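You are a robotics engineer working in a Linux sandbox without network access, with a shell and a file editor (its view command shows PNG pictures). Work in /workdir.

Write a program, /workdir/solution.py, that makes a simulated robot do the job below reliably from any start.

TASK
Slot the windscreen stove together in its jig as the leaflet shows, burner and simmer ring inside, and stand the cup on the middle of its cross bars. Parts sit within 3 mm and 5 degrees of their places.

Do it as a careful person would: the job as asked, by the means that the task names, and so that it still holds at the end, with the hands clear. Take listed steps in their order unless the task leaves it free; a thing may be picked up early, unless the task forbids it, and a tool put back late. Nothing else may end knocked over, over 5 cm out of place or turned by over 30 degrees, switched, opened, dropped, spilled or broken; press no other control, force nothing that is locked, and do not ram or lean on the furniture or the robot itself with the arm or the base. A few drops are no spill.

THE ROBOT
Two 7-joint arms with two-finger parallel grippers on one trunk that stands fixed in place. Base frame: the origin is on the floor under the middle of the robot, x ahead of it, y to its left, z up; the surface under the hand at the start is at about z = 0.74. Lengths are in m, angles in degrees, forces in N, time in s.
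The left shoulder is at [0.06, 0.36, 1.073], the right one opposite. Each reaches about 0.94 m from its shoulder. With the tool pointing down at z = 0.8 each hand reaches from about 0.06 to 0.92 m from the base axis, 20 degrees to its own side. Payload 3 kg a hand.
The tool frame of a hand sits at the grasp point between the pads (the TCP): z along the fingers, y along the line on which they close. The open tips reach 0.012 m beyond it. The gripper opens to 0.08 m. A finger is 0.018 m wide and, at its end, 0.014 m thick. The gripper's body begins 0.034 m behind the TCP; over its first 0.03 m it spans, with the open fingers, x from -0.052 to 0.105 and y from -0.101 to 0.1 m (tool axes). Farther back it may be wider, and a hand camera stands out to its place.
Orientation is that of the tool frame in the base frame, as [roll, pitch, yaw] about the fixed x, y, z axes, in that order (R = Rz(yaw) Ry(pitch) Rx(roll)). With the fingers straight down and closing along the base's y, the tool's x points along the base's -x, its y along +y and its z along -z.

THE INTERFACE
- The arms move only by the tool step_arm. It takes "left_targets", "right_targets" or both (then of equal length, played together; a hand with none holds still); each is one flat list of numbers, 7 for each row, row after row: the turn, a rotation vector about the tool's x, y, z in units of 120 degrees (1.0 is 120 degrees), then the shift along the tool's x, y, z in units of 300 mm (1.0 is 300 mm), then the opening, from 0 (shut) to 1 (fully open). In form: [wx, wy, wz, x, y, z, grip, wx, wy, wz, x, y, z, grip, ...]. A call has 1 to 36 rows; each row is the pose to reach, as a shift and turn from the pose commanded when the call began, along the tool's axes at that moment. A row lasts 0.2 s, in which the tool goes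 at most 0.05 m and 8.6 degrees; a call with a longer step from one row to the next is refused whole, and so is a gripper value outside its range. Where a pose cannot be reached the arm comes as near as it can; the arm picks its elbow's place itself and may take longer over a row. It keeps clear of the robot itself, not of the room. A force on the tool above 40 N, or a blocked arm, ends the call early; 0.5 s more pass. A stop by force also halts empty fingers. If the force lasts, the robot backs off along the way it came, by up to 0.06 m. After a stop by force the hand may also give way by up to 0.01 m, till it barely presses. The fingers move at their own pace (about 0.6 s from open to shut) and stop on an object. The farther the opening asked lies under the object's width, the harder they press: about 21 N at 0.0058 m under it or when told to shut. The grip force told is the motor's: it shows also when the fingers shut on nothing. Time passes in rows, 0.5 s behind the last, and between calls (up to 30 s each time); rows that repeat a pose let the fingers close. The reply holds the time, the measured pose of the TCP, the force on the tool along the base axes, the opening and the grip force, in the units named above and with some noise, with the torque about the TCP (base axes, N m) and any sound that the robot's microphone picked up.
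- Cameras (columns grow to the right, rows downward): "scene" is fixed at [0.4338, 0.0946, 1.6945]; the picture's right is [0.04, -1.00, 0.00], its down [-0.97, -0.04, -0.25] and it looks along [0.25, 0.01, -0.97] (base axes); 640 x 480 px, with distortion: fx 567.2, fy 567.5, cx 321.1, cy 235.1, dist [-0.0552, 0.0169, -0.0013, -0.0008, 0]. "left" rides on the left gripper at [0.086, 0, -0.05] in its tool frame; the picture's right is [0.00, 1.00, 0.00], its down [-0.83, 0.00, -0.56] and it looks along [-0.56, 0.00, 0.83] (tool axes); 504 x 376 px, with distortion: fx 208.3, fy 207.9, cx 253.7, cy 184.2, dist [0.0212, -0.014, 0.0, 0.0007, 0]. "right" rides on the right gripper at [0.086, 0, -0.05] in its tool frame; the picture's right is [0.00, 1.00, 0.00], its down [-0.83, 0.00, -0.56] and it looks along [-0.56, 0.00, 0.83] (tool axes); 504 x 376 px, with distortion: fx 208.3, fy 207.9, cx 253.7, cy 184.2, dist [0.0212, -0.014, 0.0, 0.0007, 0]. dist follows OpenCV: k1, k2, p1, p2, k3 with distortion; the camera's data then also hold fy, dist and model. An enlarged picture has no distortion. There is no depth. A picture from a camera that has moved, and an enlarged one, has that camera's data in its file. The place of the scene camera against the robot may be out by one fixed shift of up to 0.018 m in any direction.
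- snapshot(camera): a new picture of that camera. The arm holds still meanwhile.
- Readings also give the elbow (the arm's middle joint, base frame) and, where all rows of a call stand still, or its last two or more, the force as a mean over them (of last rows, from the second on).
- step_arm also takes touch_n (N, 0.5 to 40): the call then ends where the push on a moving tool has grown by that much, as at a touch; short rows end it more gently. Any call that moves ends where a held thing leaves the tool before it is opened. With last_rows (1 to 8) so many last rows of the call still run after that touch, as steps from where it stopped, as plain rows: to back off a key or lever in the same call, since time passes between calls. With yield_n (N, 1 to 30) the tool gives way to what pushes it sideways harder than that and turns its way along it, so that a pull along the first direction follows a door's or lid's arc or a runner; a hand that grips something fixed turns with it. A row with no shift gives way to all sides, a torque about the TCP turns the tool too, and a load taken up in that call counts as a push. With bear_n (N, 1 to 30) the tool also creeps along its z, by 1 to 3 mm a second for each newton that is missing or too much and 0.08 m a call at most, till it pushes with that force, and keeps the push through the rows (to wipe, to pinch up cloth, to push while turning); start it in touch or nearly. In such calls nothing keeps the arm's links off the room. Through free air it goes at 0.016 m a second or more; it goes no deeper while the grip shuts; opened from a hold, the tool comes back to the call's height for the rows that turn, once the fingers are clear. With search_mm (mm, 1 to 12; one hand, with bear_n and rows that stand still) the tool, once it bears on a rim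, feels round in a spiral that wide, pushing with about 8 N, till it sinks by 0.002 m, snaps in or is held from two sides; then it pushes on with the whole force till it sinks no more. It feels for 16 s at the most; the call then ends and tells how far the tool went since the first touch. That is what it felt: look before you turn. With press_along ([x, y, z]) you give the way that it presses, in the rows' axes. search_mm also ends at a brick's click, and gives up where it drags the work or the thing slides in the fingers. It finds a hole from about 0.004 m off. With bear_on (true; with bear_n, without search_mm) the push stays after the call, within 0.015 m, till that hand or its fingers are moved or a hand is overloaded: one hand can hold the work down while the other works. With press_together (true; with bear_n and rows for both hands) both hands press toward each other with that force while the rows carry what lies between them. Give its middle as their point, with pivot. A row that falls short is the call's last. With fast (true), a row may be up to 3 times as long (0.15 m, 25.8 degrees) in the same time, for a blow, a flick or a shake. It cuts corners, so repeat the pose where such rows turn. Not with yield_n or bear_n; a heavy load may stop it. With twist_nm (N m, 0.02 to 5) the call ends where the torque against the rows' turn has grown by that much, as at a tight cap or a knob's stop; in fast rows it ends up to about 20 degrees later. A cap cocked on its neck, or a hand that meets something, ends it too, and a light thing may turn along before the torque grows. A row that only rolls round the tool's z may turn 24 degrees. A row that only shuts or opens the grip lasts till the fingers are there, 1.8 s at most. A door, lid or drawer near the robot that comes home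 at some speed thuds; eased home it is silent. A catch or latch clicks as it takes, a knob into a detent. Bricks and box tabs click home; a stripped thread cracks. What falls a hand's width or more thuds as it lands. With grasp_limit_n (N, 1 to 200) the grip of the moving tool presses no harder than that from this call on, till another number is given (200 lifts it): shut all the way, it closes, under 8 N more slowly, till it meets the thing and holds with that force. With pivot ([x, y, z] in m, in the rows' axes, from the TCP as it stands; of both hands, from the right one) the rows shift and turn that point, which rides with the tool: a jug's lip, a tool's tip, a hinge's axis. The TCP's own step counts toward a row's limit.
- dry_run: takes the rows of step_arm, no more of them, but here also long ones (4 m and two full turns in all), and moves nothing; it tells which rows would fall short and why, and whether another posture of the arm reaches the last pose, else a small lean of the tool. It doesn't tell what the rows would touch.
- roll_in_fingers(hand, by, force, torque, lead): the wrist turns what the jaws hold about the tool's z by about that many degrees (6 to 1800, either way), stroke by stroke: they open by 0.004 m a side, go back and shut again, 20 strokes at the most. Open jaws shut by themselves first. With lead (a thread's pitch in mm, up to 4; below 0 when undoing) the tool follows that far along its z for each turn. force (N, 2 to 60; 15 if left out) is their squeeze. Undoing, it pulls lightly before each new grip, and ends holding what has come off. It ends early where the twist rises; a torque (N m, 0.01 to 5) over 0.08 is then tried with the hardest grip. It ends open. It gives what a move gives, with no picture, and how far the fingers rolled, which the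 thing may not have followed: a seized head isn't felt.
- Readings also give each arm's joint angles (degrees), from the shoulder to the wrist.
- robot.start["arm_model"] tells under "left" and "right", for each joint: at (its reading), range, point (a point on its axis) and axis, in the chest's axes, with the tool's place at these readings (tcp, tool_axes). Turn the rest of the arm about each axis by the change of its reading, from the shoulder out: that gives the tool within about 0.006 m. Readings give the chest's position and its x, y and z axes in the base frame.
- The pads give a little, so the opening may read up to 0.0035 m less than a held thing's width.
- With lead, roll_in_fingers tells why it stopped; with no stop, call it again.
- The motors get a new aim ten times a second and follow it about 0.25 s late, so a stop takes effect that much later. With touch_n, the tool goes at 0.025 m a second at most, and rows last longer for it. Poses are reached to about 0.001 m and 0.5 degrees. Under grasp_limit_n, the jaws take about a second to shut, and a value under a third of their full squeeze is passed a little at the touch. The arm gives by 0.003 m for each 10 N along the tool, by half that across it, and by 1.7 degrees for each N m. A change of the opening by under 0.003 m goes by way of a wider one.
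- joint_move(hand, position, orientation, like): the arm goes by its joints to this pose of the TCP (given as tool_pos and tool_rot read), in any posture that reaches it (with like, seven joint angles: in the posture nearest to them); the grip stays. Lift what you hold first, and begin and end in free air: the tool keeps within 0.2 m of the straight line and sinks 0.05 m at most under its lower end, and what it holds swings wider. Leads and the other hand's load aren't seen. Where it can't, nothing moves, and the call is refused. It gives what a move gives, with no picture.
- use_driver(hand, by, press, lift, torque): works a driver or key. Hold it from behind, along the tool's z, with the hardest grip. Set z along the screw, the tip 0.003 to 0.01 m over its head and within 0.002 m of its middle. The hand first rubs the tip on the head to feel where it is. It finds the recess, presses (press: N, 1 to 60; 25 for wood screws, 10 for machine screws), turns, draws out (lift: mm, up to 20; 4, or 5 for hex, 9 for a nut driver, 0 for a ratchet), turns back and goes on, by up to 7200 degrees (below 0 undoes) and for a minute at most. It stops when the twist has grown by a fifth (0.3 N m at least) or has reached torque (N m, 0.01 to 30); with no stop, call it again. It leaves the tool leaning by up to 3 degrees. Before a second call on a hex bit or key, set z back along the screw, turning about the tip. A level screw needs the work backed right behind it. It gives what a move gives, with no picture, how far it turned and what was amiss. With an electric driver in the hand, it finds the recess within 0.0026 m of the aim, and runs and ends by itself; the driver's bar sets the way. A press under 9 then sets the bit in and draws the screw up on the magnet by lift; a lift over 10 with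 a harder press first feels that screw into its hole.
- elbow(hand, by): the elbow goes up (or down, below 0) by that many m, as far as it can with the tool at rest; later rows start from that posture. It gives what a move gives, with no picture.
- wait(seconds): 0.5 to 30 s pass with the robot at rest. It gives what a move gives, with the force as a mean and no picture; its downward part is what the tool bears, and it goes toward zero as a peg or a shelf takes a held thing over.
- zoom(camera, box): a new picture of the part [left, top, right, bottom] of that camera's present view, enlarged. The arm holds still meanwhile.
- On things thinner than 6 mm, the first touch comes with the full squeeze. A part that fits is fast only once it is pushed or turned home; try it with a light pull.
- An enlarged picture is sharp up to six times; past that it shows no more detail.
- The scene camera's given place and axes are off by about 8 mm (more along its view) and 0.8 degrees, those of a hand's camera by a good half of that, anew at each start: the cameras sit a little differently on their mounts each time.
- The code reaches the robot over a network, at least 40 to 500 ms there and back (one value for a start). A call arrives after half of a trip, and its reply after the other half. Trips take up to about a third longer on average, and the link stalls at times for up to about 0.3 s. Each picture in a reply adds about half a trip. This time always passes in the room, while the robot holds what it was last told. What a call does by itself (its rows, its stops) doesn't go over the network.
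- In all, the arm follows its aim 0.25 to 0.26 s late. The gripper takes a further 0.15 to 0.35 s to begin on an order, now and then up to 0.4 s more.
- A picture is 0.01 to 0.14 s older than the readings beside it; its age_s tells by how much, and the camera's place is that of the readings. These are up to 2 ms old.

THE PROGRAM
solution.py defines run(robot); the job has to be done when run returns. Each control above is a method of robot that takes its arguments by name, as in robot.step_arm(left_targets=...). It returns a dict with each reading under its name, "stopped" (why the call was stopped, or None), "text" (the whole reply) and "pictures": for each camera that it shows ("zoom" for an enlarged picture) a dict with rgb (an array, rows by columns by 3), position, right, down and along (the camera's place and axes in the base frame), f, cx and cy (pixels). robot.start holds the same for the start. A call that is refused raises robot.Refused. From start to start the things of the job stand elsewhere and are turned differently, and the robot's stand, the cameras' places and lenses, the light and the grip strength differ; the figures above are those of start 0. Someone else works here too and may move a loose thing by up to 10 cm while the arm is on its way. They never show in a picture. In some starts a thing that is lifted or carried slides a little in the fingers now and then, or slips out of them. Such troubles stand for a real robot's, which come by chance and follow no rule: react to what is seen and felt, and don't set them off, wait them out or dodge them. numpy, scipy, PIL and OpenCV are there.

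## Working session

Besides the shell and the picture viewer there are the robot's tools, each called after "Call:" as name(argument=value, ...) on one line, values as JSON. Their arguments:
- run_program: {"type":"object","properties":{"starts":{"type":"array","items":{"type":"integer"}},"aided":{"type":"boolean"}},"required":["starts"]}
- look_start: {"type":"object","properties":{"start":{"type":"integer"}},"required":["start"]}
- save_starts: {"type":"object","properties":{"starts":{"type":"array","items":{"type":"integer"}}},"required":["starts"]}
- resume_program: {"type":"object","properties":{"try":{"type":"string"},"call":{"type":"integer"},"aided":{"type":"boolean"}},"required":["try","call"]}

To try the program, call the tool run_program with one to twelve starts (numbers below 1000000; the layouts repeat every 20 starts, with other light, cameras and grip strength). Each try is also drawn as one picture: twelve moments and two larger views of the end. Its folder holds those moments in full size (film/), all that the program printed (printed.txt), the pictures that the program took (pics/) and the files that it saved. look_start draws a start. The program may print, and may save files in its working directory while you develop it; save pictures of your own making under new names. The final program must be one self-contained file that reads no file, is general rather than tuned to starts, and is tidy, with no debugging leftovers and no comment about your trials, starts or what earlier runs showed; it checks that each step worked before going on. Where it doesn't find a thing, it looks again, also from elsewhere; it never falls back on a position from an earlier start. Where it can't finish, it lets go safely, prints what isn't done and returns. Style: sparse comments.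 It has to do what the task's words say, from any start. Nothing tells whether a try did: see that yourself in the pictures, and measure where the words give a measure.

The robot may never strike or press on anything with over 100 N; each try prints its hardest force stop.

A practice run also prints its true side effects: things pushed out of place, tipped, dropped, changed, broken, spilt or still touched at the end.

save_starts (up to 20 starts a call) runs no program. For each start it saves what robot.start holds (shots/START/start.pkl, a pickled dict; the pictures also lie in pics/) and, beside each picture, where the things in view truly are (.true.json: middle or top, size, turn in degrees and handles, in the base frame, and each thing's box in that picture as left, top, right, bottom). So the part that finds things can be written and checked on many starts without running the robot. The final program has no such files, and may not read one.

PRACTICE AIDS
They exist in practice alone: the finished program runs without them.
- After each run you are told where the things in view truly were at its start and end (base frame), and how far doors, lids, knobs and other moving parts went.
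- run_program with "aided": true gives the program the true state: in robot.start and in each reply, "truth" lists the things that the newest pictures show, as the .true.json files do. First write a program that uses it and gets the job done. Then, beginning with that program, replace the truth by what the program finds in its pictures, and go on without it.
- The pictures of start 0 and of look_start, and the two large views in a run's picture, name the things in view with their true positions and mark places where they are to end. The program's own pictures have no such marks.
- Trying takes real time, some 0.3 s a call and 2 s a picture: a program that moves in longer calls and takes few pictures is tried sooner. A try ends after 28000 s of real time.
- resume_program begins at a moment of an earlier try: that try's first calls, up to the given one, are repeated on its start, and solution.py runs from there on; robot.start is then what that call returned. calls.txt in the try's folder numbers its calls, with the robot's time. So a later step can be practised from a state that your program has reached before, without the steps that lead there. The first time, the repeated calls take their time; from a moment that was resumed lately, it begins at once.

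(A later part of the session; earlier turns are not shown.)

View /workdir/tmp/a.png

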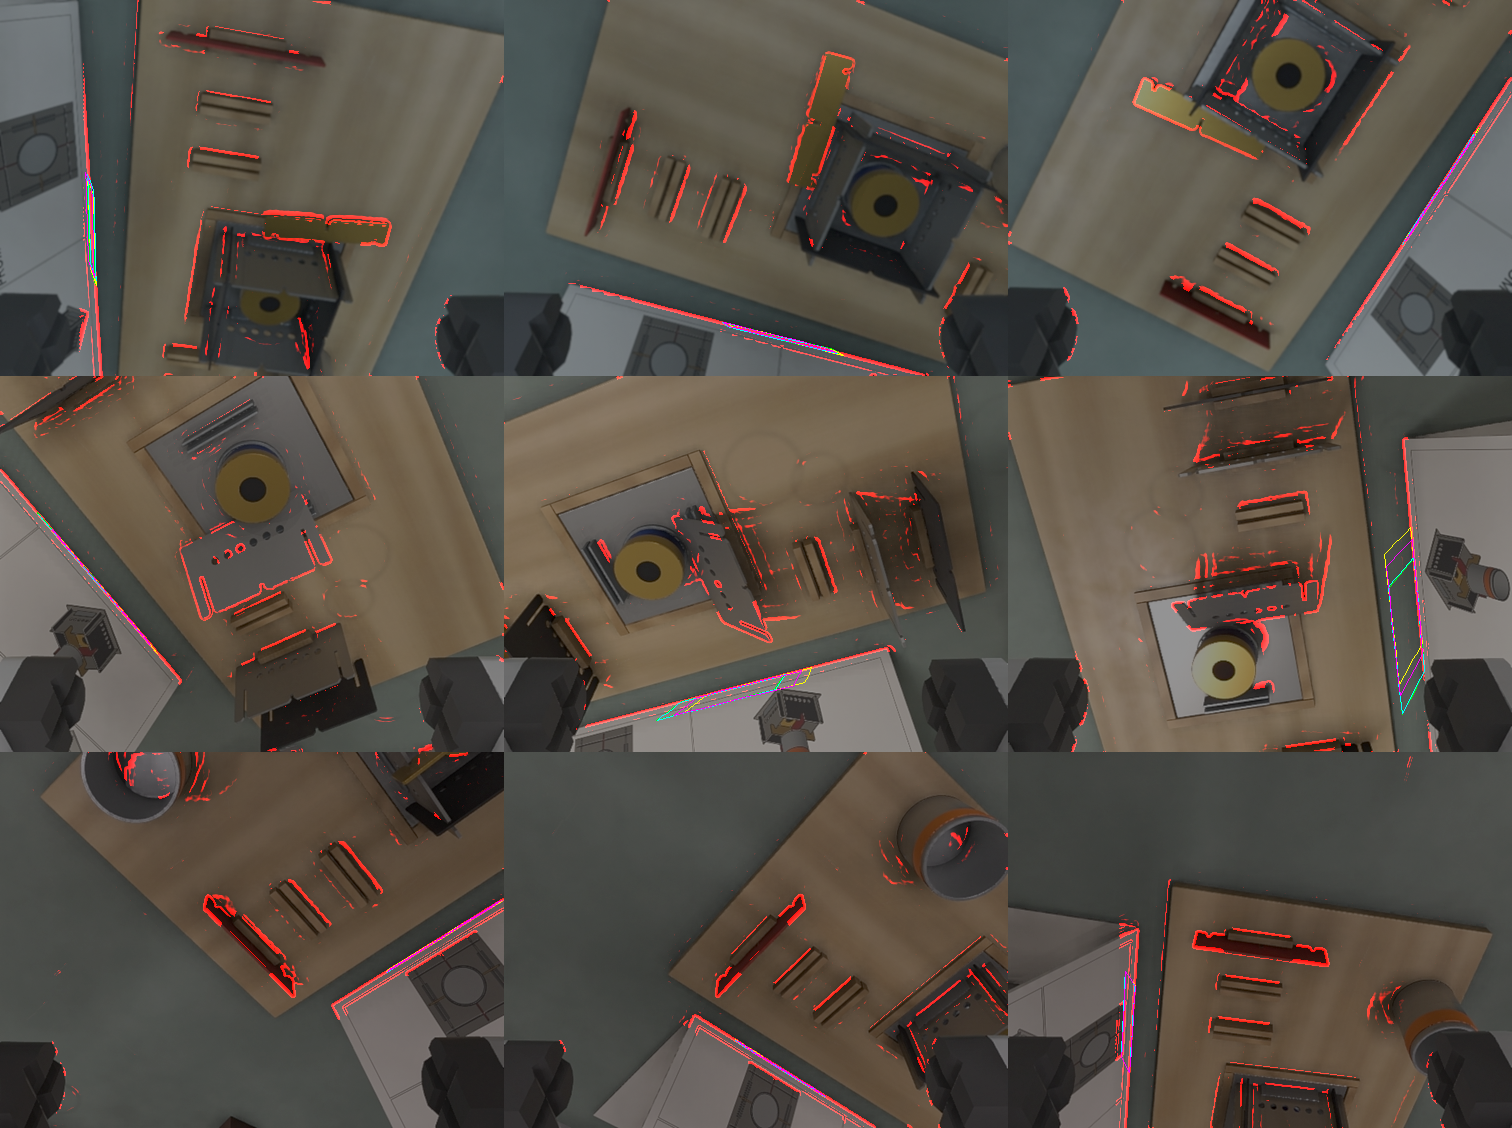

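```bash
cd /workdir; ls; wc -l src/*.py; cat build.sh; cat src/a_geo.py src/b_models.py
```

```text
build.sh
core.py
dev.py
ed.py
exp1.py
exp2.py
fm.sh
geo.py
good_v1.py
lib0.py
mock.py
mont.py
pics
refit.py
runs
shim.py
shots
solution.py
src
src_v2
start0
t1.py
t10.py
t11.py
t12.py
t13.py
t14.py
t15.py
t16.py
t17.py
t18.py
t2.py
t3.py
t4.py
t5.py
t6.py
t7.py
t8.py
t9.py
tmp
ts.py
ts2.py
ts3.py
vis.py
   98 src/a_geo.py
  246 src/b_models.py
  297 src/c_vision.py
  219 src/d_arms.py
  175 src/e_plan.py
  199 src/f_scene.py
  253 src/g_hands.py
  166 src/h_job.py
 1653 total
#!/bin/bash
# build.sh [dev [DROPS [FROM [SEED [FAR [DRAGS]]]]]]
cd /workdir
cat src/[a-z]_*.py > core.py
if [ "$1" = dev ]; then (cat core.py; echo "DROPS, DROP_FROM, DROP_SEED, DROP_FAR, DRAGS = ${2:-0}, ${3:-[0,1,2,3,4,5,6,7,8]}, ${4:-0}, ${5:-0.8}, ${6:-[]}"; cat shim.py) > solution.py; else cp core.py solution.py; fi
"""Builds the windscreen stove in the leaflet's order and stands the cup on it.

Both hand cameras are first calibrated on the jig. Each part is then found by fitting its edges,
grasped clear of its neighbours, measured again in the fingers just above its place,
lowered by touch, and checked once it is let go.
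"""
import collections
import contextlib
import functools
import heapq
import itertools

import cv2
import numpy as np
from scipy.optimize import least_squares
from scipy.spatial.transform import Rotation as Rot

MM = 0.001
X, Y, Z = np.eye(3)
MM_DEG = np.array([MM] * 3 + [np.pi / 180] * 3)


class Trouble(Exception):
    """A step did not work."""


# ---------------------------------------------------------------- geometry

def unit(v):
    return v / np.maximum(np.linalg.norm(v, axis=-1, keepdims=True), 1e-12)


def frame(R=None, p=(0, 0, 0)):
    T = np.eye(4)
    if R is not None:
        T[:3, :3] = R
    T[:3, 3] = p
    return T


def turn(axis, degrees):
    return frame(Rot.from_rotvec(np.asarray(axis, float) * degrees, degrees=True).as_matrix())


def shift(x=0.0, y=0.0, z=0.0):
    return frame(p=(x, y, z))


def twist(v):
    """The pose, or poses, of a shift and a rotation vector."""
    T = np.tile(np.eye(4), v.shape[:-1] + (1, 1))
    T[..., :3, :3], T[..., :3, 3] = Rot.from_rotvec(v[..., 3:]).as_matrix(), v[..., :3]
    return T


def untwist(T):
    return np.r_[T[:3, 3], Rot.from_matrix(T[:3, :3]).as_rotvec()]


def inv(T):
    return frame(T[:3, :3].T, -T[:3, :3].T @ T[:3, 3])


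def apply(T, P):
    return np.asarray(P) @ T[:3, :3].T + T[:3, 3]


def swing(a, b):
    """The smallest turn that takes direction a to b."""
    axis = np.cross(a, b)
    if np.linalg.norm(axis) < 1e-9:
        return np.eye(4) if a @ b > 0 else turn(X, 180)
    return turn(unit(axis), between(a, b))


def between(a, b):
    return np.degrees(np.arctan2(np.linalg.norm(np.cross(a, b)), np.dot(a, b)))


def apart(A, B):
    """Distance and angle between two poses."""
    d = untwist(inv(A) @ B)
    return np.linalg.norm(d[:3]), np.degrees(np.linalg.norm(d[3:]))


def turned_about(point, rotation):
    return shift(*point) @ rotation @ shift(*-np.asarray(point))


def bearing(v):
    return np.degrees(np.arctan2(v[1], v[0]))


def circle(n):
    a = np.linspace(0, 2 * np.pi, n, endpoint=False)
    return np.c_[np.cos(a), np.sin(a), 0 * a]


# ---------------------------------------------------------------- solids (sizes given in mm)

class Box:
    """A plain block in the frame `at` that only hides things or is in the way."""

    def __init__(self, x0, x1, y0, y1, z0, z1, at=np.eye(4)):
        self.at = at
        self.lo = np.array([min(x0, x1), min(y0, y1), min(z0, z1)]) * MM
        self.hi = np.array([max(x0, x1), max(y0, y1), max(z0, z1)]) * MM

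    def inside(self, P):
        return np.ones(P.shape[:-1], bool)

    def distance(self, P):
        d = np.abs(apply(inv(self.at), P) - (self.lo + self.hi) / 2) - (self.hi - self.lo) / 2
        return np.linalg.norm(np.maximum(d, 0), axis=-1) + np.minimum(d.max(-1), 0)

    def skin(self, step):
        """Points all over the faces."""
        lines = [np.linspace(a, b, 2 + int((b - a) / step)) for a, b in zip(self.lo, self.hi)]
        P = np.stack(np.meshgrid(*lines), -1).reshape(-1, 3)
        return apply(self.at, P[np.any((P == self.lo) | (P == self.hi), 1)])


class Prism(Box):
    """An outline with holes, drawn out along the z of the frame `at`."""

    def __init__(self, outline, z0, z1, at=np.eye(4), holes=(), step=2.0, weight=1.0):
        loops = [np.array(loop, float) * MM for loop in (outline, *holes)]
        z0, z1 = z0 * MM, z1 * MM
        self.at, self.weight = at, weight
        self.lo, self.hi = np.r_[loops[0].min(0), z0], np.r_[loops[0].max(0), z1]
        self.cell = max(0.1 * MM, (self.hi - self.lo)[:2].max() / 1200)
        self.mask = np.zeros(np.ceil((self.hi - self.lo)[1::-1] / self.cell).astype(int) + 1, np.uint8)
        rows = []

        def edge(a, b, n1, n2):
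            n = max(1, round(np.linalg.norm(b - a) / (step * MM)))
            rows.extend((a + (b - a) * (i + 0.5) / n, unit(b - a), n1, n2) for i in range(n))

        for k, loop in enumerate(loops):
            corners = np.round((loop - self.lo[:2]) / self.cell * 16).astype(np.int32)
            cv2.fillPoly(self.mask, [corners], int(k == 0), shift=4)
            ahead = np.roll(loop, -1, 0)
            sense = np.sign(np.sum(loop[:, 0] * ahead[:, 1] - loop[:, 1] * ahead[:, 0])) * (-1 if k else 1)
            d = unit(ahead - loop)
            out = np.c_[d[:, 1], -d[:, 0], np.zeros(len(d))] * sense
            for i, (a, b) in enumerate(zip(loop, ahead)):
                edge(np.r_[a, z0], np.r_[b, z0], out[i], -Z)
                edge(np.r_[a, z1], np.r_[b, z1], out[i], Z)
                if out[i] @ out[i - 1] < 0.85:
                    edge(np.r_[a, z0], np.r_[a, z1], out[i], out[i - 1])
        rows = np.array(rows)
        self.points = apply(at, rows[:, 0])
        self.tangents, self.n1, self.n2 = (rows[:, i] @ at[:3, :3].T for i in (1, 2, 3))

    def edges(self, eye):
        """Points, tangents, outward directions and weights of the edges that face the eye."""
        ray = unit(eye - self.points)
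        f1, f2 = np.sum(ray * self.n1, 1), np.sum(ray * self.n2, 1)
        ok = np.maximum(f1, f2) > 0
        w = np.where(np.minimum(f1, f2) < 0.02, 1.0, 0.4) * self.weight
        return self.points[ok], self.tangents[ok], unit(self.n1 + self.n2)[ok], w[ok]

    def inside(self, P):
        ij = np.round((P[..., :2] - self.lo[:2]) / self.cell).astype(int)
        ij = np.clip(ij, 0, np.array(self.mask.shape[::-1]) - 1)
        return self.mask[ij[..., 1], ij[..., 0]] > 0


class Tube:
    """A round solid about z. `rims` gives the weights of its circles: outer and inner, foot and top."""

    def __init__(self, r0, r1, z0, z1, rims=(1, 1, 1, 1)):
        self.at, self.r0, self.r1 = np.eye(4), r0 * MM, r1 * MM
        self.lo, self.hi = np.array([-r1, -r1, z0]) * MM, np.array([r1, r1, z1]) * MM
        self.rims = list(zip(itertools.product(((self.r1, 1), (self.r0, -1)), ((z0 * MM, -Z), (z1 * MM, Z))), rims))
        self.points = np.concatenate([circle(48) * self.r1 + Z * z * MM
                                      for z in np.linspace(z0, z1, 2 + int((z1 - z0) / 8))])

    def edges(self, eye):
        out, rows = circle(72), []
        for ((r, sense), (z, end)), weight in self.rims:
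            P = out * r + Z * z
            ray = unit(eye - P)
            ok = np.maximum(np.sum(ray * out, 1) * sense, ray @ end) > 0
            rows.append((P[ok], np.cross(Z, out)[ok], unit(out * sense + end)[ok], np.full(ok.sum(), weight * (r > 0))))
        far = np.hypot(*eye[:2])
        z = np.arange(self.lo[2] + MM, self.hi[2], 2 * MM)
        for side in (-1, 1) if far > self.r1 * 1.05 else ():
            a = np.arctan2(eye[1], eye[0]) + side * np.arccos(self.r1 / far)
            n = np.tile([np.cos(a), np.sin(a), 0], (len(z), 1))
            rows.append((n * self.r1 + z[:, None] * Z, 0 * n + Z, n, np.ones(len(z))))
        return tuple(np.concatenate(column) for column in zip(*rows))

    def inside(self, P):
        r = np.hypot(P[..., 0], P[..., 1])
        return (r >= self.r0) & (r <= self.r1)

    def distance(self, P):
        out = np.hypot(P[..., 0], P[..., 1]) - self.r1
        up = np.maximum(self.lo[2] - P[..., 2], P[..., 2] - self.hi[2])
        return np.hypot(np.maximum(out, 0), np.maximum(up, 0)) + np.minimum(np.maximum(out, up), 0)


def block(x0, x1, y0, y1, z0, z1, **options):
    return Prism([(x0, y0), (x1, y0), (x1, y1), (x0, y1)], z0, z1, **options)


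def edges_of(solids, eye):
    return [np.concatenate(column) for column in zip(*(solid.edges(eye) for solid in solids))]


def unhidden(P, eye, things):
    """Which of the points the eye sees past the (solids, pose) pairs."""
    free = np.ones(len(P), bool)
    for solids, T in things:
        for solid in solids:
            back = inv(T @ solid.at)
            a = apply(back, P)
            d = apply(back, eye) - a
            d[np.abs(d) < 1e-9] = 1e-9
            t0, t1 = (solid.lo - a) / d, (solid.hi - a) / d
            near, far = np.maximum(np.minimum(t0, t1).max(1), 0), np.minimum(np.maximum(t0, t1).min(1), 1)
            hit = free & (near < far)
            if hit.any():
                t = near[hit, None] + (far - near)[hit, None] * np.linspace(0.01, 0.99, 20)
                free[hit] = ~solid.inside(a[hit, None] + d[hit, None] * t[..., None]).any(1)
    return free


# ---------------------------------------------------------------- the kit
# The board's frame is at the middle of its top, x away from the robot.

BOARD_Z, BOARD_THICK = 0.752, 12 * MM
FLOOR_TOP, SPAN = 3.0, 46.0
RACK_X, RACKS = 60, ((120, 12), (170, 12), (220, 12), (-120, 12), (-170, 8), (-220, 8))

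BOARD = block(-140, 140, -260, 260, -12, 0, step=4)
TABLE = Box(-900, 900, -1500, 1500, -100, -12)
LEAFLET = Box(0, 340, -280, 280, -80, 0, at=shift(172 * MM, 0, -BOARD_THICK) @ turn(Y, -55))
BACK_ROW = [Box(135, 400, 300, 1200, -12, 85), Box(190, 400, -350, -900, -12, 60)]
RACK_BLOCKS = [block(RACK_X - 28, RACK_X + 28, y + s * 1.3, y + s * 8, 0, h, step=4)
               for y, h in RACKS for s in (-1, 1)]
JIG = [solid for s in (-1, 1) for solid in (block(-70.3, 70.3, s * 61.35, s * 70.3, 0, 4.1, weight=0.6),
                                            block(s * 61.35, s * 70.3, -60.2, 60.2, 0, 4.1, weight=0.6))]
RAIL = np.array([(1.2, FLOOR_TOP), (4.15, FLOOR_TOP), (4.15, 17.1), (2.63, 17.1), (1.2, 14.6)])
FLOOR = [block(-59.8, 59.8, -59.8, 59.8, 0, FLOOR_TOP), Tube(25.7, 27.7, FLOOR_TOP, 6.1, rims=(0, 0.5, 0, 0.7))] + [
    Prism(RAIL * [side, 1] + [y, 0], -30, 30, at=frame(np.array([Y, Z, X]).T))
    for y in (-SPAN, SPAN) for side in (-1, 1)]


def sheet(height, lower, upper, holes_at=None):
    """A 114 mm plate along x with chamfered slots (x, depth) from below and from above."""
    def side(slots):
        points = [(-57, 1.5), (-55.5, 0)]
        for x, depth in slots:
            points += [(x - 4.1, 0), (x - 1.6, 2.5), (x - 1.6, depth), (x + 1.6, depth), (x + 1.6, 2.5), (x + 4.1, 0)]
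        return np.array(points + [(55.5, 0), (57, 1.5)])

    outline = np.r_[side(lower), (side(upper) * [1, -1] + [0, height])[::-1]]
    holes = [circle(12)[:, :2] * 3.5 + [x, holes_at] for x in range(-30, 31, 12) if holes_at]
    return [Prism(outline, -1, 1, at=turn(X, 90), holes=holes)]


class Part:
    """A piece of the kit. Its frame is at the middle of its foot, z up when built in.

    It goes in by `sinks`, and the fingertips reach `depth` down its sides. Each of `turns` leaves it the same.
    `sketch` holds the closed loops of its rough outline about its middle. A fit that scores `sure` is beyond doubt.
    """

    def __init__(self, name, solids, height, goal, sinks, depth):
        self.name, self.solids, self.goal = name, list(solids), goal
        self.height, self.sinks, self.depth = height * MM, sinks * MM, depth * MM
        self.points = np.concatenate([solid.points for solid in solids])
        self.middle = Z * self.height / 2
        self.flip = turned_about(self.middle, turn(Y, 180))
        self.pose = self.whereabouts = None
        self.placed, self.rests_on, self.misses = False, [], 0

    @property
    def centre(self):
        return apply(self.pose, self.middle)

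    def change(self, A, B):
        """How far its middle and its upright differ between two poses."""
        return np.linalg.norm(apply(A, self.middle) - apply(B, self.middle)), between(A[:3, 2], B[:3, 2])


class Plate(Part):
    width, reach, feet, sure = 2 * MM, 66 * MM, np.outer((-SPAN, SPAN), X) * MM, 0.76
    turns = [turn(Z, 0), turn(Z, 180)]

    def __init__(self, name, solids, height, goal, sinks, depth, rack, crossed=False):
        super().__init__(name, solids, height, goal, sinks, depth)
        self.rack, self.crossed = shift(RACK_X * MM, RACKS[rack][0] * MM), crossed
        corners = np.array([(-57, 0, -height / 2), (57, 0, -height / 2), (57, 0, height / 2), (-57, 0, height / 2)]) * MM
        self.sketch = np.concatenate([np.linspace(a, b, round(np.linalg.norm(b - a) / 0.014), endpoint=False)
                                      for a, b in zip(corners, np.roll(corners, -1, 0))])[None]


class Round(Part):
    feet, sure = np.zeros((1, 3)), 0.68
    turns = [turn(Z, yaw) for yaw in range(0, 360, 9)]

    def __init__(self, name, solids, height, goal, sinks, depth, radius, colour, paint):
        super().__init__(name, solids, height, goal, sinks, depth)
        self.width, self.reach, self.colour = 2 * radius * MM, np.hypot(radius, height / 2) * MM, colour
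        self.sketch = np.array([circle(14) * (radius + 0.5) * MM + end * self.middle for end in (-1, 1)])
        self.paint = np.concatenate([(circle(36) * r + Z * z) * MM for r, z, _ in paint])
        self.paint_normals = np.concatenate([circle(36) * (up == 0) + Z * up for _, _, up in paint])


def make_kit():
    """The parts in the leaflet's order, with their places on the floor plate."""
    def place(x, y, z, yaw=0):
        return shift(x * MM, y * MM, (FLOOR_TOP + z) * MM) @ turn(Z, yaw)

    slots, notches = [(-SPAN, 32.3), (SPAN, 32.3)], [(-SPAN, 6), (SPAN, 6)]
    side_wall = sheet(64, [], [slots[0], (0, 6), slots[1]], holes_at=24)
    end_wall = sheet(64, slots, [(0, 6)], holes_at=13)
    burner = [Tube(0, 24, 0, 26, rims=(0.6, 0, 0, 0)), Tube(0, 24.3, 26, 27, rims=(0.3, 0.3, 0, 0)),
              Tube(0, 23.6, 27, 29.6, rims=(0, 0.7, 0, 0)), Tube(0, 15, 29.6, 30, rims=(0, 2, 0, 0))]
    ring = [Tube(25, 27, 0, 11, rims=(1, 0.7, 0.5, 0)), Tube(10.1, 26.3, 10, 12, rims=(0, 0.3, 0.4, 2))]
    cup = [Tube(27.2, 29, 0.4, 61.6, rims=(0.7, 0.6, 0, 1)), Tube(0, 27.2, 0, 2, rims=(0, 0, 0, 0)),
           Tube(29, 29.6, 42, 54.2, rims=(1, 1, 0, 0))]
    ring_paint = ([(r, 12.3, 1) for r in (13, 18, 22, 25)] + [(27.3, z, 0) for z in (3, 8)]
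                  + [(r, 9.7, -1) for r in (13, 18, 22)])
    kit = [
        Round('burner', burner, 30, place(0, 0, 0), 3.5, 22, 24, 'blue', [(24.4, z, 0) for z in range(3, 25, 4)]),
        Round('simmer ring', ring, 12, place(0, 0, 20), 10, 9.5, 27, 'brass', ring_paint),
        Plate('first side wall', side_wall, 64, place(0, -SPAN, 0), 14.5, 28, rack=0),
        Plate('second side wall', side_wall, 64, place(0, SPAN, 0), 14.5, 28, rack=1),
        Plate('first end wall', end_wall, 64, place(SPAN, 0, 0, 90), 64, 28, rack=2),
        Plate('second end wall', end_wall, 64, place(-SPAN, 0, 0, 90), 64, 28, rack=3),
        Plate('brass cross bar', sheet(24, notches, [(0, 12)]), 24, place(0, 0, 52, 90), 12, 13.5, rack=4),
        Plate('red cross bar', sheet(24, [notches[0], (0, 12), notches[1]], []), 24, place(0, 0, 52), 24, 13.5,
              rack=5, crossed=True),
        Round('cup', cup, 62, place(0, 0, 76), 0, 32, 29.6, 'orange', [(30, z, 0) for z in (44, 48, 52)]),
    ]
    for k, below in ((1, [0]), (4, [2, 3]), (5, [2, 3]), (6, [2, 3]), (7, [4, 5]), (8, [6, 7])):
        kit[k].rests_on = [kit[i] for i in below]
    return kit
```

```bash
cd /workdir; cat src/c_vision.py
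```

```text
# ---------------------------------------------------------------- vision

# Hue from and to, saturation from and to, least value.
COLOURS = {'blue': (205, 255, 0.45, 1, 0.05), 'brass': (34, 56, 0.58, 1, 0.08), 'orange': (13, 31, 0.62, 1, 0.12),
           'wood': (22, 46, 0.2, 0.58, 0.12)}


class View:
    """A picture whose camera, with axes right, down and along, stands at T."""

    def __init__(self, picture, T=None):
        axes = np.array([picture['right'], picture['down'], picture['along']]).T
        self.T = frame(Rot.from_matrix(axes).as_matrix(), picture['position']) if T is None else T
        self.rgb, self.dist = picture['rgb'], picture.get('dist')
        self.f = np.array([picture['f'], picture.get('fy', picture['f'])])
        self.c = np.array([picture['cx'], picture['cy']])
        self.size, self.hands = np.array(self.rgb.shape[1::-1]), []
        self.image = cv2.GaussianBlur(np.sqrt(self.rgb.astype(np.float32) + 4), (0, 0), 0.7)
        self.hsv = cv2.cvtColor(np.maximum(self.image ** 2 - 4, 0) / 255, cv2.COLOR_RGB2HSV)

    @property
    def eye(self):
        return self.T[:3, 3]

    def bend(self, xy):
        if self.dist is None:
            return xy
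        k1, k2, p1, p2, k3 = self.dist
        x, y = xy[..., 0], xy[..., 1]
        r2 = np.minimum(x * x + y * y, 3)
        g = 1 + r2 * (k1 + r2 * (k2 + r2 * k3))
        return np.stack([x * g + 2 * p1 * x * y + p2 * (r2 + 2 * x * x),
                         y * g + 2 * p2 * x * y + p1 * (r2 + 2 * y * y)], -1)

    def project(self, P):
        C = apply(inv(self.T), P)
        return self.bend(C[..., :2] / np.maximum(C[..., 2:], 1e-4)) * self.f + self.c

    def on_plane(self, uv, z):
        """Where the rays through pixels meet the level z."""
        xy = seen = (np.asarray(uv, float) - self.c) / self.f
        for _ in range(4):
            xy = xy + seen - self.bend(xy)
        ray = xy @ self.T[:3, :2].T + self.T[:3, 2]
        return self.eye + ray * (z - self.eye[2]) / np.minimum(ray[..., 2:], -1e-3)

    def within(self, uv, margin=3):
        return np.all((uv > margin) & (uv < self.size - 1 - margin), -1)

    def sees(self, P, things=()):
        ok = self.within(self.project(P)) & ((P - self.eye) @ self.T[:3, 2] > 0.02)
        ok[ok] = unhidden(P[ok], self.eye, [*things, *self.hands])
        return ok

    def mask(self, colour):
        h0, h1, s0, s1, v0 = COLOURS[colour]
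        h, s, v = np.moveaxis(self.hsv, 2, 0)
        return ((h >= h0) & (h <= h1) & (s >= s0) & (s <= s1) & (v >= v0)).astype(np.uint8)

    def blobs(self, colour):
        """Middle and area in pixels of each patch of a colour."""
        _, _, stats, middles = cv2.connectedComponentsWithStats(self.mask(colour))
        return [(m, s[4]) for m, s in zip(middles[1:], stats[1:]) if s[4] >= 8]

    def profiles(self, uv, normal, reach):
        """Edge strength across each point, every half pixel from -reach to reach."""
        across = uv[:, None] + normal[:, None] * np.arange(-reach - 1, reach + 1.1, 0.5)[:, None]
        side = normal[:, None, ::-1] * [1, -1]
        a, b, c = (sample(self.image, across + side * k) for k in (-2, 0, 2))
        mean = (a + b + c) / 3
        strength = np.linalg.norm(mean[:, 4:] - mean[:, :-4], axis=2)
        return np.maximum(strength - 0.4 * np.linalg.norm(a - c, axis=2)[:, 2:-2], 0)


def sample(image, uv):
    uv = np.clip(uv, -10, 2000).astype(np.float32)
    return cv2.remap(image, uv[..., 0], uv[..., 1], cv2.INTER_LINEAR, borderMode=cv2.BORDER_REPLICATE)


class Fit:
    """The pose that best lays a model's edges on those in the views.

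    It is sought near `start`, by shifts and turns in the frame `about` of spread `sigma`
    (mm and degrees). `others` are (solids, pose) pairs that may hide the model.
    `score` is the share of the visible edges that were found; `merit` also counts how many they are.
    """
    FULL, FAINT = 0.9, 0.2

    def __init__(self, views, solids, start, sigma, about=None, others=()):
        self.views, self.solids, self.others = views, solids, list(others)
        self.about = start if about is None else about
        self.rest = inv(self.about) @ start
        self.sigma = np.array(sigma) * MM_DEG
        self.x, self.information, self.score, self.merit = np.zeros(6), np.eye(6), 0.0, -np.inf
        for width in (1.0, 0.25):
            if not self.choose_points():
                return
            self.anneal(width)
        if self.choose_points():
            for reach in (3, 2, 1.5, 1.5):
                self.refine(reach)

    @property
    def T(self):
        return self.pose(self.x)

    @property
    def covariance(self):
        return np.linalg.inv(self.information) * np.outer(self.sigma, self.sigma)

    def pose(self, x):
        return self.about @ twist(x * self.sigma) @ self.rest

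    def choose_points(self):
        T, self.points = self.T, []
        for view in self.views:
            eye = apply(inv(T), view.eye)
            P, D, N, W = edges_of(self.solids, eye)
            ok = W > 0
            ok[ok] = view.sees(apply(T, (P + N * 0.2 * MM)[ok]), [(self.solids, T)] + self.others)
            # Edges seen end-on crowd their points into a few pixels.
            W = W * np.minimum(1, 1.5 * np.linalg.norm(np.cross(D, unit(P - eye)), axis=1))
            if ok.any():
                self.points.append((view, P[ok], D[ok], W[ok]))
        self.count = sum(len(p[1]) for p in self.points)
        return self.count >= 20

    def linearise(self):
        T = self.T
        moved = [self.pose(self.x + e * 1e-3) for e in np.eye(6)]
        for view, P, D, W in self.points:
            uv = view.project(apply(T, P))
            normal = unit(view.project(apply(T, P + D * 1e-4)) - uv)[:, ::-1] * [1, -1]
            J = np.stack([np.sum((view.project(apply(M, P)) - uv) * normal, 1) * 1e3 for M in moved], 1)
            yield view, uv, normal, J, W * view.within(uv)

    def anneal(self, width):
        """A population search over the whole spread, on edge profiles that get ever sharper."""
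        terms = list(self.linearise())
        J, W = (np.concatenate([term[i] for term in terms]) for i in (3, 4))
        typical = np.sqrt(np.mean(np.sum(J * J, 1))) * width
        reach = int(np.clip(3.5 * typical, 6, 110))
        G = np.concatenate([view.profiles(uv, normal, reach) for view, uv, normal, _, _ in terms])
        G = np.minimum(G / self.FULL, 1)
        G -= 0.7 * cv2.blur(G, (41, 1))
        rng = np.random.default_rng(0)
        some = rng.permutation(len(J))[:500]
        J, G = J[some].astype(np.float32), (G[some] * W[some, None]).astype(np.float32)
        rows, metric = np.arange(len(J)) * G.shape[1], J.T @ J / len(J)
        pool = np.r_[np.zeros((1, 6)), rng.normal(size=(2500, 6)) * width * rng.choice([0.3, 1, 1.4], (2500, 1))]
        for blur in np.geomspace(max(typical / 5, 1.0), 0.5, 9):
            soft = cv2.GaussianBlur(G, (0, 0), 2 * blur, sigmaY=0.01)
            soft[:, [0, -1]] = 0
            index = np.clip((pool.astype(np.float32) @ J.T + reach) * 2 + 0.5, 0, G.shape[1] - 1).astype(np.int32)
            value = soft.ravel()[index + rows].sum(1) * np.exp(-0.006 * np.sum((pool + self.x) ** 2, 1))
            best = pool[np.argsort(-value)[:40]]
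            step = np.linalg.cholesky(np.linalg.inv(metric / (0.7 * blur) ** 2 + np.eye(6) / (0.5 * width) ** 2))
            jumps = rng.normal(size=(1200, 6)) @ step.T * rng.choice([0.4, 1, 2], (1200, 1))
            pool = np.r_[best, np.zeros((1, 6)), np.repeat(best, 30, 0) + jumps]
        self.x = self.x + best[0]

    def refine(self, reach):
        H, g, found, total = np.eye(6), -self.x, 0.0, 1e-9
        offsets = np.arange(-4, 4.1, 0.5)
        for view, uv, normal, J, W in self.linearise():
            G = view.profiles(uv, normal, 4)
            peaks = G[:, 1:-1] * (G[:, 1:-1] >= G[:, :-2]) * (G[:, 1:-1] > G[:, 2:])
            i = 1 + np.argmax(np.minimum(peaks, self.FULL) * np.exp(-(offsets[1:-1] / reach) ** 2), 1)
            k = np.arange(len(i))
            a, b, c, strength = G[k, i - 1], G[k, i], G[k, i + 1], peaks[k, i - 1]
            d = offsets[i] + 0.5 * np.clip(0.5 * (a - c) / np.minimum(a - 2 * b + c, -1e-6), -0.5, 0.5)
            w = 0.4 * W * np.minimum(strength / self.FULL, 1) * (strength > self.FAINT) / (1 + (3 * d / reach) ** 2)
            H, g = H + J.T @ (J * w[:, None]), g + J.T @ (w * d)
            found += np.sum(W * (np.abs(d) < 1.3) * (strength > self.FAINT))
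            total += W.sum()
        self.x = self.x + np.linalg.solve(H, g)
        self.information, self.score, self.merit = H, found / total, found - 0.55 * total


def loose_edges(view, things, backdrop):
    """The sharp edges of a view that are not those of known things or of the backdrop, as doubled directions."""
    gx, gy = (cv2.Sobel(view.image, -1, *order) / 4 for order in ((1, 0), (0, 1)))
    power = np.sum(gx * gx + gy * gy, 2)
    field = np.dstack([np.sum(gy * gy - gx * gx, 2), np.sum(-2 * gx * gy, 2)])
    sharp = np.sqrt(power) - THIN * cv2.GaussianBlur(np.sqrt(power), (0, 0), 3)
    grid = np.stack(np.meshgrid(*(np.arange(2, n, 4) for n in view.size)), -1)
    hidden = ~unhidden(view.on_plane(grid, BOARD_Z).reshape(-1, 3), view.eye, [*backdrop, *view.hands])
    known = cv2.resize(hidden.reshape(grid.shape[:2]).astype(np.uint8), power.shape[::-1])
    for solids, T in things:
        P, D, N, _ = edges_of(solids, apply(inv(T), view.eye))
        ok = view.sees(apply(T, P + N * 0.2 * MM), things)
        ends = view.project(apply(T, np.stack([P - D * 2.2 * MM, P + D * 2.2 * MM], 1)[ok]))
        cv2.polylines(known, list(np.round(ends).astype(np.int32)), False, 1, 5)
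    return field * (np.clip((sharp - LOW) / RISE, 0, 1) * (1 - known) / (power + 1e-6))[..., None]


THIN, LOW, RISE, HIDE, GAIN = 0.8, 0.1, 0.3, 1, 0.8


def likeness(part, pool, view, field, blur):
    """How well the part's sketch, with its middle at each pose of the pool, lies on the edges."""
    spread = blur * view.f[0] / np.linalg.norm(pool[0, :3, 3] - view.eye)
    soft = cv2.GaussianBlur(field, (0, 0), spread) * max(1, GAIN * spread)
    sketch = np.insert(part.sketch.reshape(-1, 3), 3, 1, axis=1).T.astype(np.float32)
    lens = np.array([[view.f[0], 0, view.c[0]], [0, view.f[1], view.c[1]], [0, 0, 1]]) @ inv(view.T)[:3]
    values = []
    for some in np.array_split(pool, 1 + len(pool) // 5000):
        P = ((lens @ some).astype(np.float32).reshape(-1, 4) @ sketch).reshape(len(some), 3, *part.sketch.shape[:2])
        uv = P[:, :2] / np.maximum(P[:, 2:], 0.01)
        d = np.roll(uv, -1, 3) - uv
        (u, v), (du, dv) = (a.reshape(len(some), 2, -1).swapaxes(0, 1) for a in (uv + d / 2, d))
        seen = cv2.remap(soft, u, v, cv2.INTER_LINEAR)
        along = (seen[..., 0] * (du * du - dv * dv) + seen[..., 1] * 2 * du * dv) / (du * du + dv * dv + 1)
        if isinstance(part, Round) and HIDE:
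            eye = np.einsum('nij,ni->nj', some[:, :3, :3], view.eye - some[:, :3, 3])
            along *= (eye[:, :2] @ sketch[:2] > 0) | (eye[:, 2:] * sketch[2] > 0)
        values.append(np.clip(along, -0.1, 0.8).mean(1))
    return np.concatenate(values)


def search(part, pool, views, things, backdrop=()):
    """The few poses of a part that best explain the loose edges, bred from a pool of poses of its middle."""
    fields = [loose_edges(view, things, backdrop) for view in views]
    rng, brood = np.random.default_rng(0), max(len(pool) // 5, 8000)
    for blur, keep in zip(np.geomspace(7, 1.2, 9) * MM, np.geomspace(brood / 20, 4, 9).astype(int)):
        value = sum(likeness(part, pool, view, field, blur) for view, field in zip(views, fields))
        pool = pool[np.argsort(-value)[:keep * 200]]
        # Only the best of those that are much alike goes on.
        axis = pool[:, :3, 0 if isinstance(part, Plate) else 2]
        kind = np.c_[pool[:, :3, 3] / 0.012, 2 * axis[:, [0, 1, 0]] * axis[:, [0, 1, 1]], 3 * pool[:, 2, 2] ** 2]
        best = pool[np.sort(np.unique(np.round(kind), axis=0, return_index=True)[1])[:keep]]
        steps = rng.normal(size=(brood, 6)) * blur * np.r_[1, 1, 1, 1 / (part.reach * np.array([0.5, 1, 1]))]
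        pool = np.r_[best, best[np.arange(brood) % len(best)] @ twist(steps * rng.choice([0.35, 0.7, 1.2], (brood, 1)))]
    return [T @ shift(*-part.middle) for T in best]


def scatter(part, centre, radius):
    """Many poses in which a part's middle might lie within the radius of a place."""
    rng, n = np.random.default_rng(0), int(2e4 + 1e7 * radius ** 2)
    roll = np.choose(rng.choice(3, n, p=(0.2, 0.45, 0.35) if isinstance(part, Plate) else (0.6, 0.25, 0.15)),
                     [rng.normal(0, 10, n), rng.normal(90, 10, n), rng.uniform(0, 180, n)])
    angles = np.c_[roll, rng.normal(size=n) * rng.choice([4, 12, 35], n), rng.uniform(0, 360, n)]
    pool = twist(np.c_[np.zeros((n, 3)), Rot.from_euler('xyz', angles, degrees=True).as_rotvec()])
    lowest = (pool[:, 2, :3] @ part.sketch.reshape(-1, 3).T).min(1)
    level = np.choose(rng.choice(3, n, p=(0.5, 0.35, 0.15)), [rng.choice([-12, 0], n), *rng.uniform(0, [15, 80], (n, 2)).T])
    pool[:, :3, 3] = centre + unit(rng.normal(size=(n, 3)) * [1, 1, 0]) * radius * rng.uniform(size=(n, 1)) ** 0.65
    pool[:, 2, 3] = BOARD_Z + level * MM - lowest
    return pool


def match_board(views):
    """The board's rough pose from its wood and the grey floor plate in it, and how well it matches."""
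    cell = 4 * MM
    xs, ys = np.arange(0.1, 1.2, cell), np.arange(-0.8, 0.8, cell)
    grid = np.stack(np.meshgrid(xs, ys, [BOARD_Z], indexing='ij'), -1)[:, :, 0]
    wood, count = np.zeros(grid.shape[:2]), np.zeros(grid.shape[:2])
    for view in views:
        uv = view.project(grid)
        seen = view.within(uv)
        wood += seen * (2 * sample(view.mask('wood').astype(np.float32), uv) - 0.7)
        count += seen
    wood = (wood / np.maximum(count, 1)).astype(np.float32)
    span = np.arange(-85, 86) * cell
    best = (-np.inf, None)
    for yaw in sorted(range(-45, 46, 3), key=abs):
        x, y = np.moveaxis(np.stack(np.meshgrid(span, span, indexing='ij'), -1) @ turn(Z, yaw)[:2, :2], 2, 0)
        on = (abs(x) < 0.14) & (abs(y) < 0.26)
        around = (abs(x) < 0.17) & (abs(y) < 0.29) & ~on
        plate = np.maximum(abs(x), abs(y)) < 0.06
        template = on * ~((x > 0) & (abs(y) > 0.1)) - 1.5 * around - 4.0 * plate
        score = cv2.filter2D(wood, -1, template.astype(np.float32), borderType=cv2.BORDER_CONSTANT)
        i, j = np.unravel_index(score.argmax(), score.shape)
        if score[i, j] > best[0]:
            best = (score[i, j], shift(xs[i], ys[j], BOARD_Z) @ turn(Z, yaw))
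    return best[1], best[0] / 9000


def painted(part, T, view, others=()):
    """Pixels at which a round part at T shows its colour, and the area that each stands for."""
    P = apply(T, part.paint)
    facing = np.sum((part.paint_normals @ T[:3, :3].T) * unit(view.eye - P), 1)
    ok = facing > 0.1
    ok[ok] = view.sees(P[ok], [(part.solids, T), *others])
    return view.project(P[ok]), facing[ok] * np.hypot(*part.paint[ok, :2].T)


def paint_match(part, T, views, others=()):
    """The share of the colour expected of a round part at T that is there; None if none could show."""
    found = total = 0.0
    for view in views:
        uv, area = painted(part, T, view, others)
        if len(uv) > 8:
            found += sample(view.mask(part.colour).astype(np.float32), uv[None])[0] @ area
            total += area.sum()
    return found / total if total else None
```

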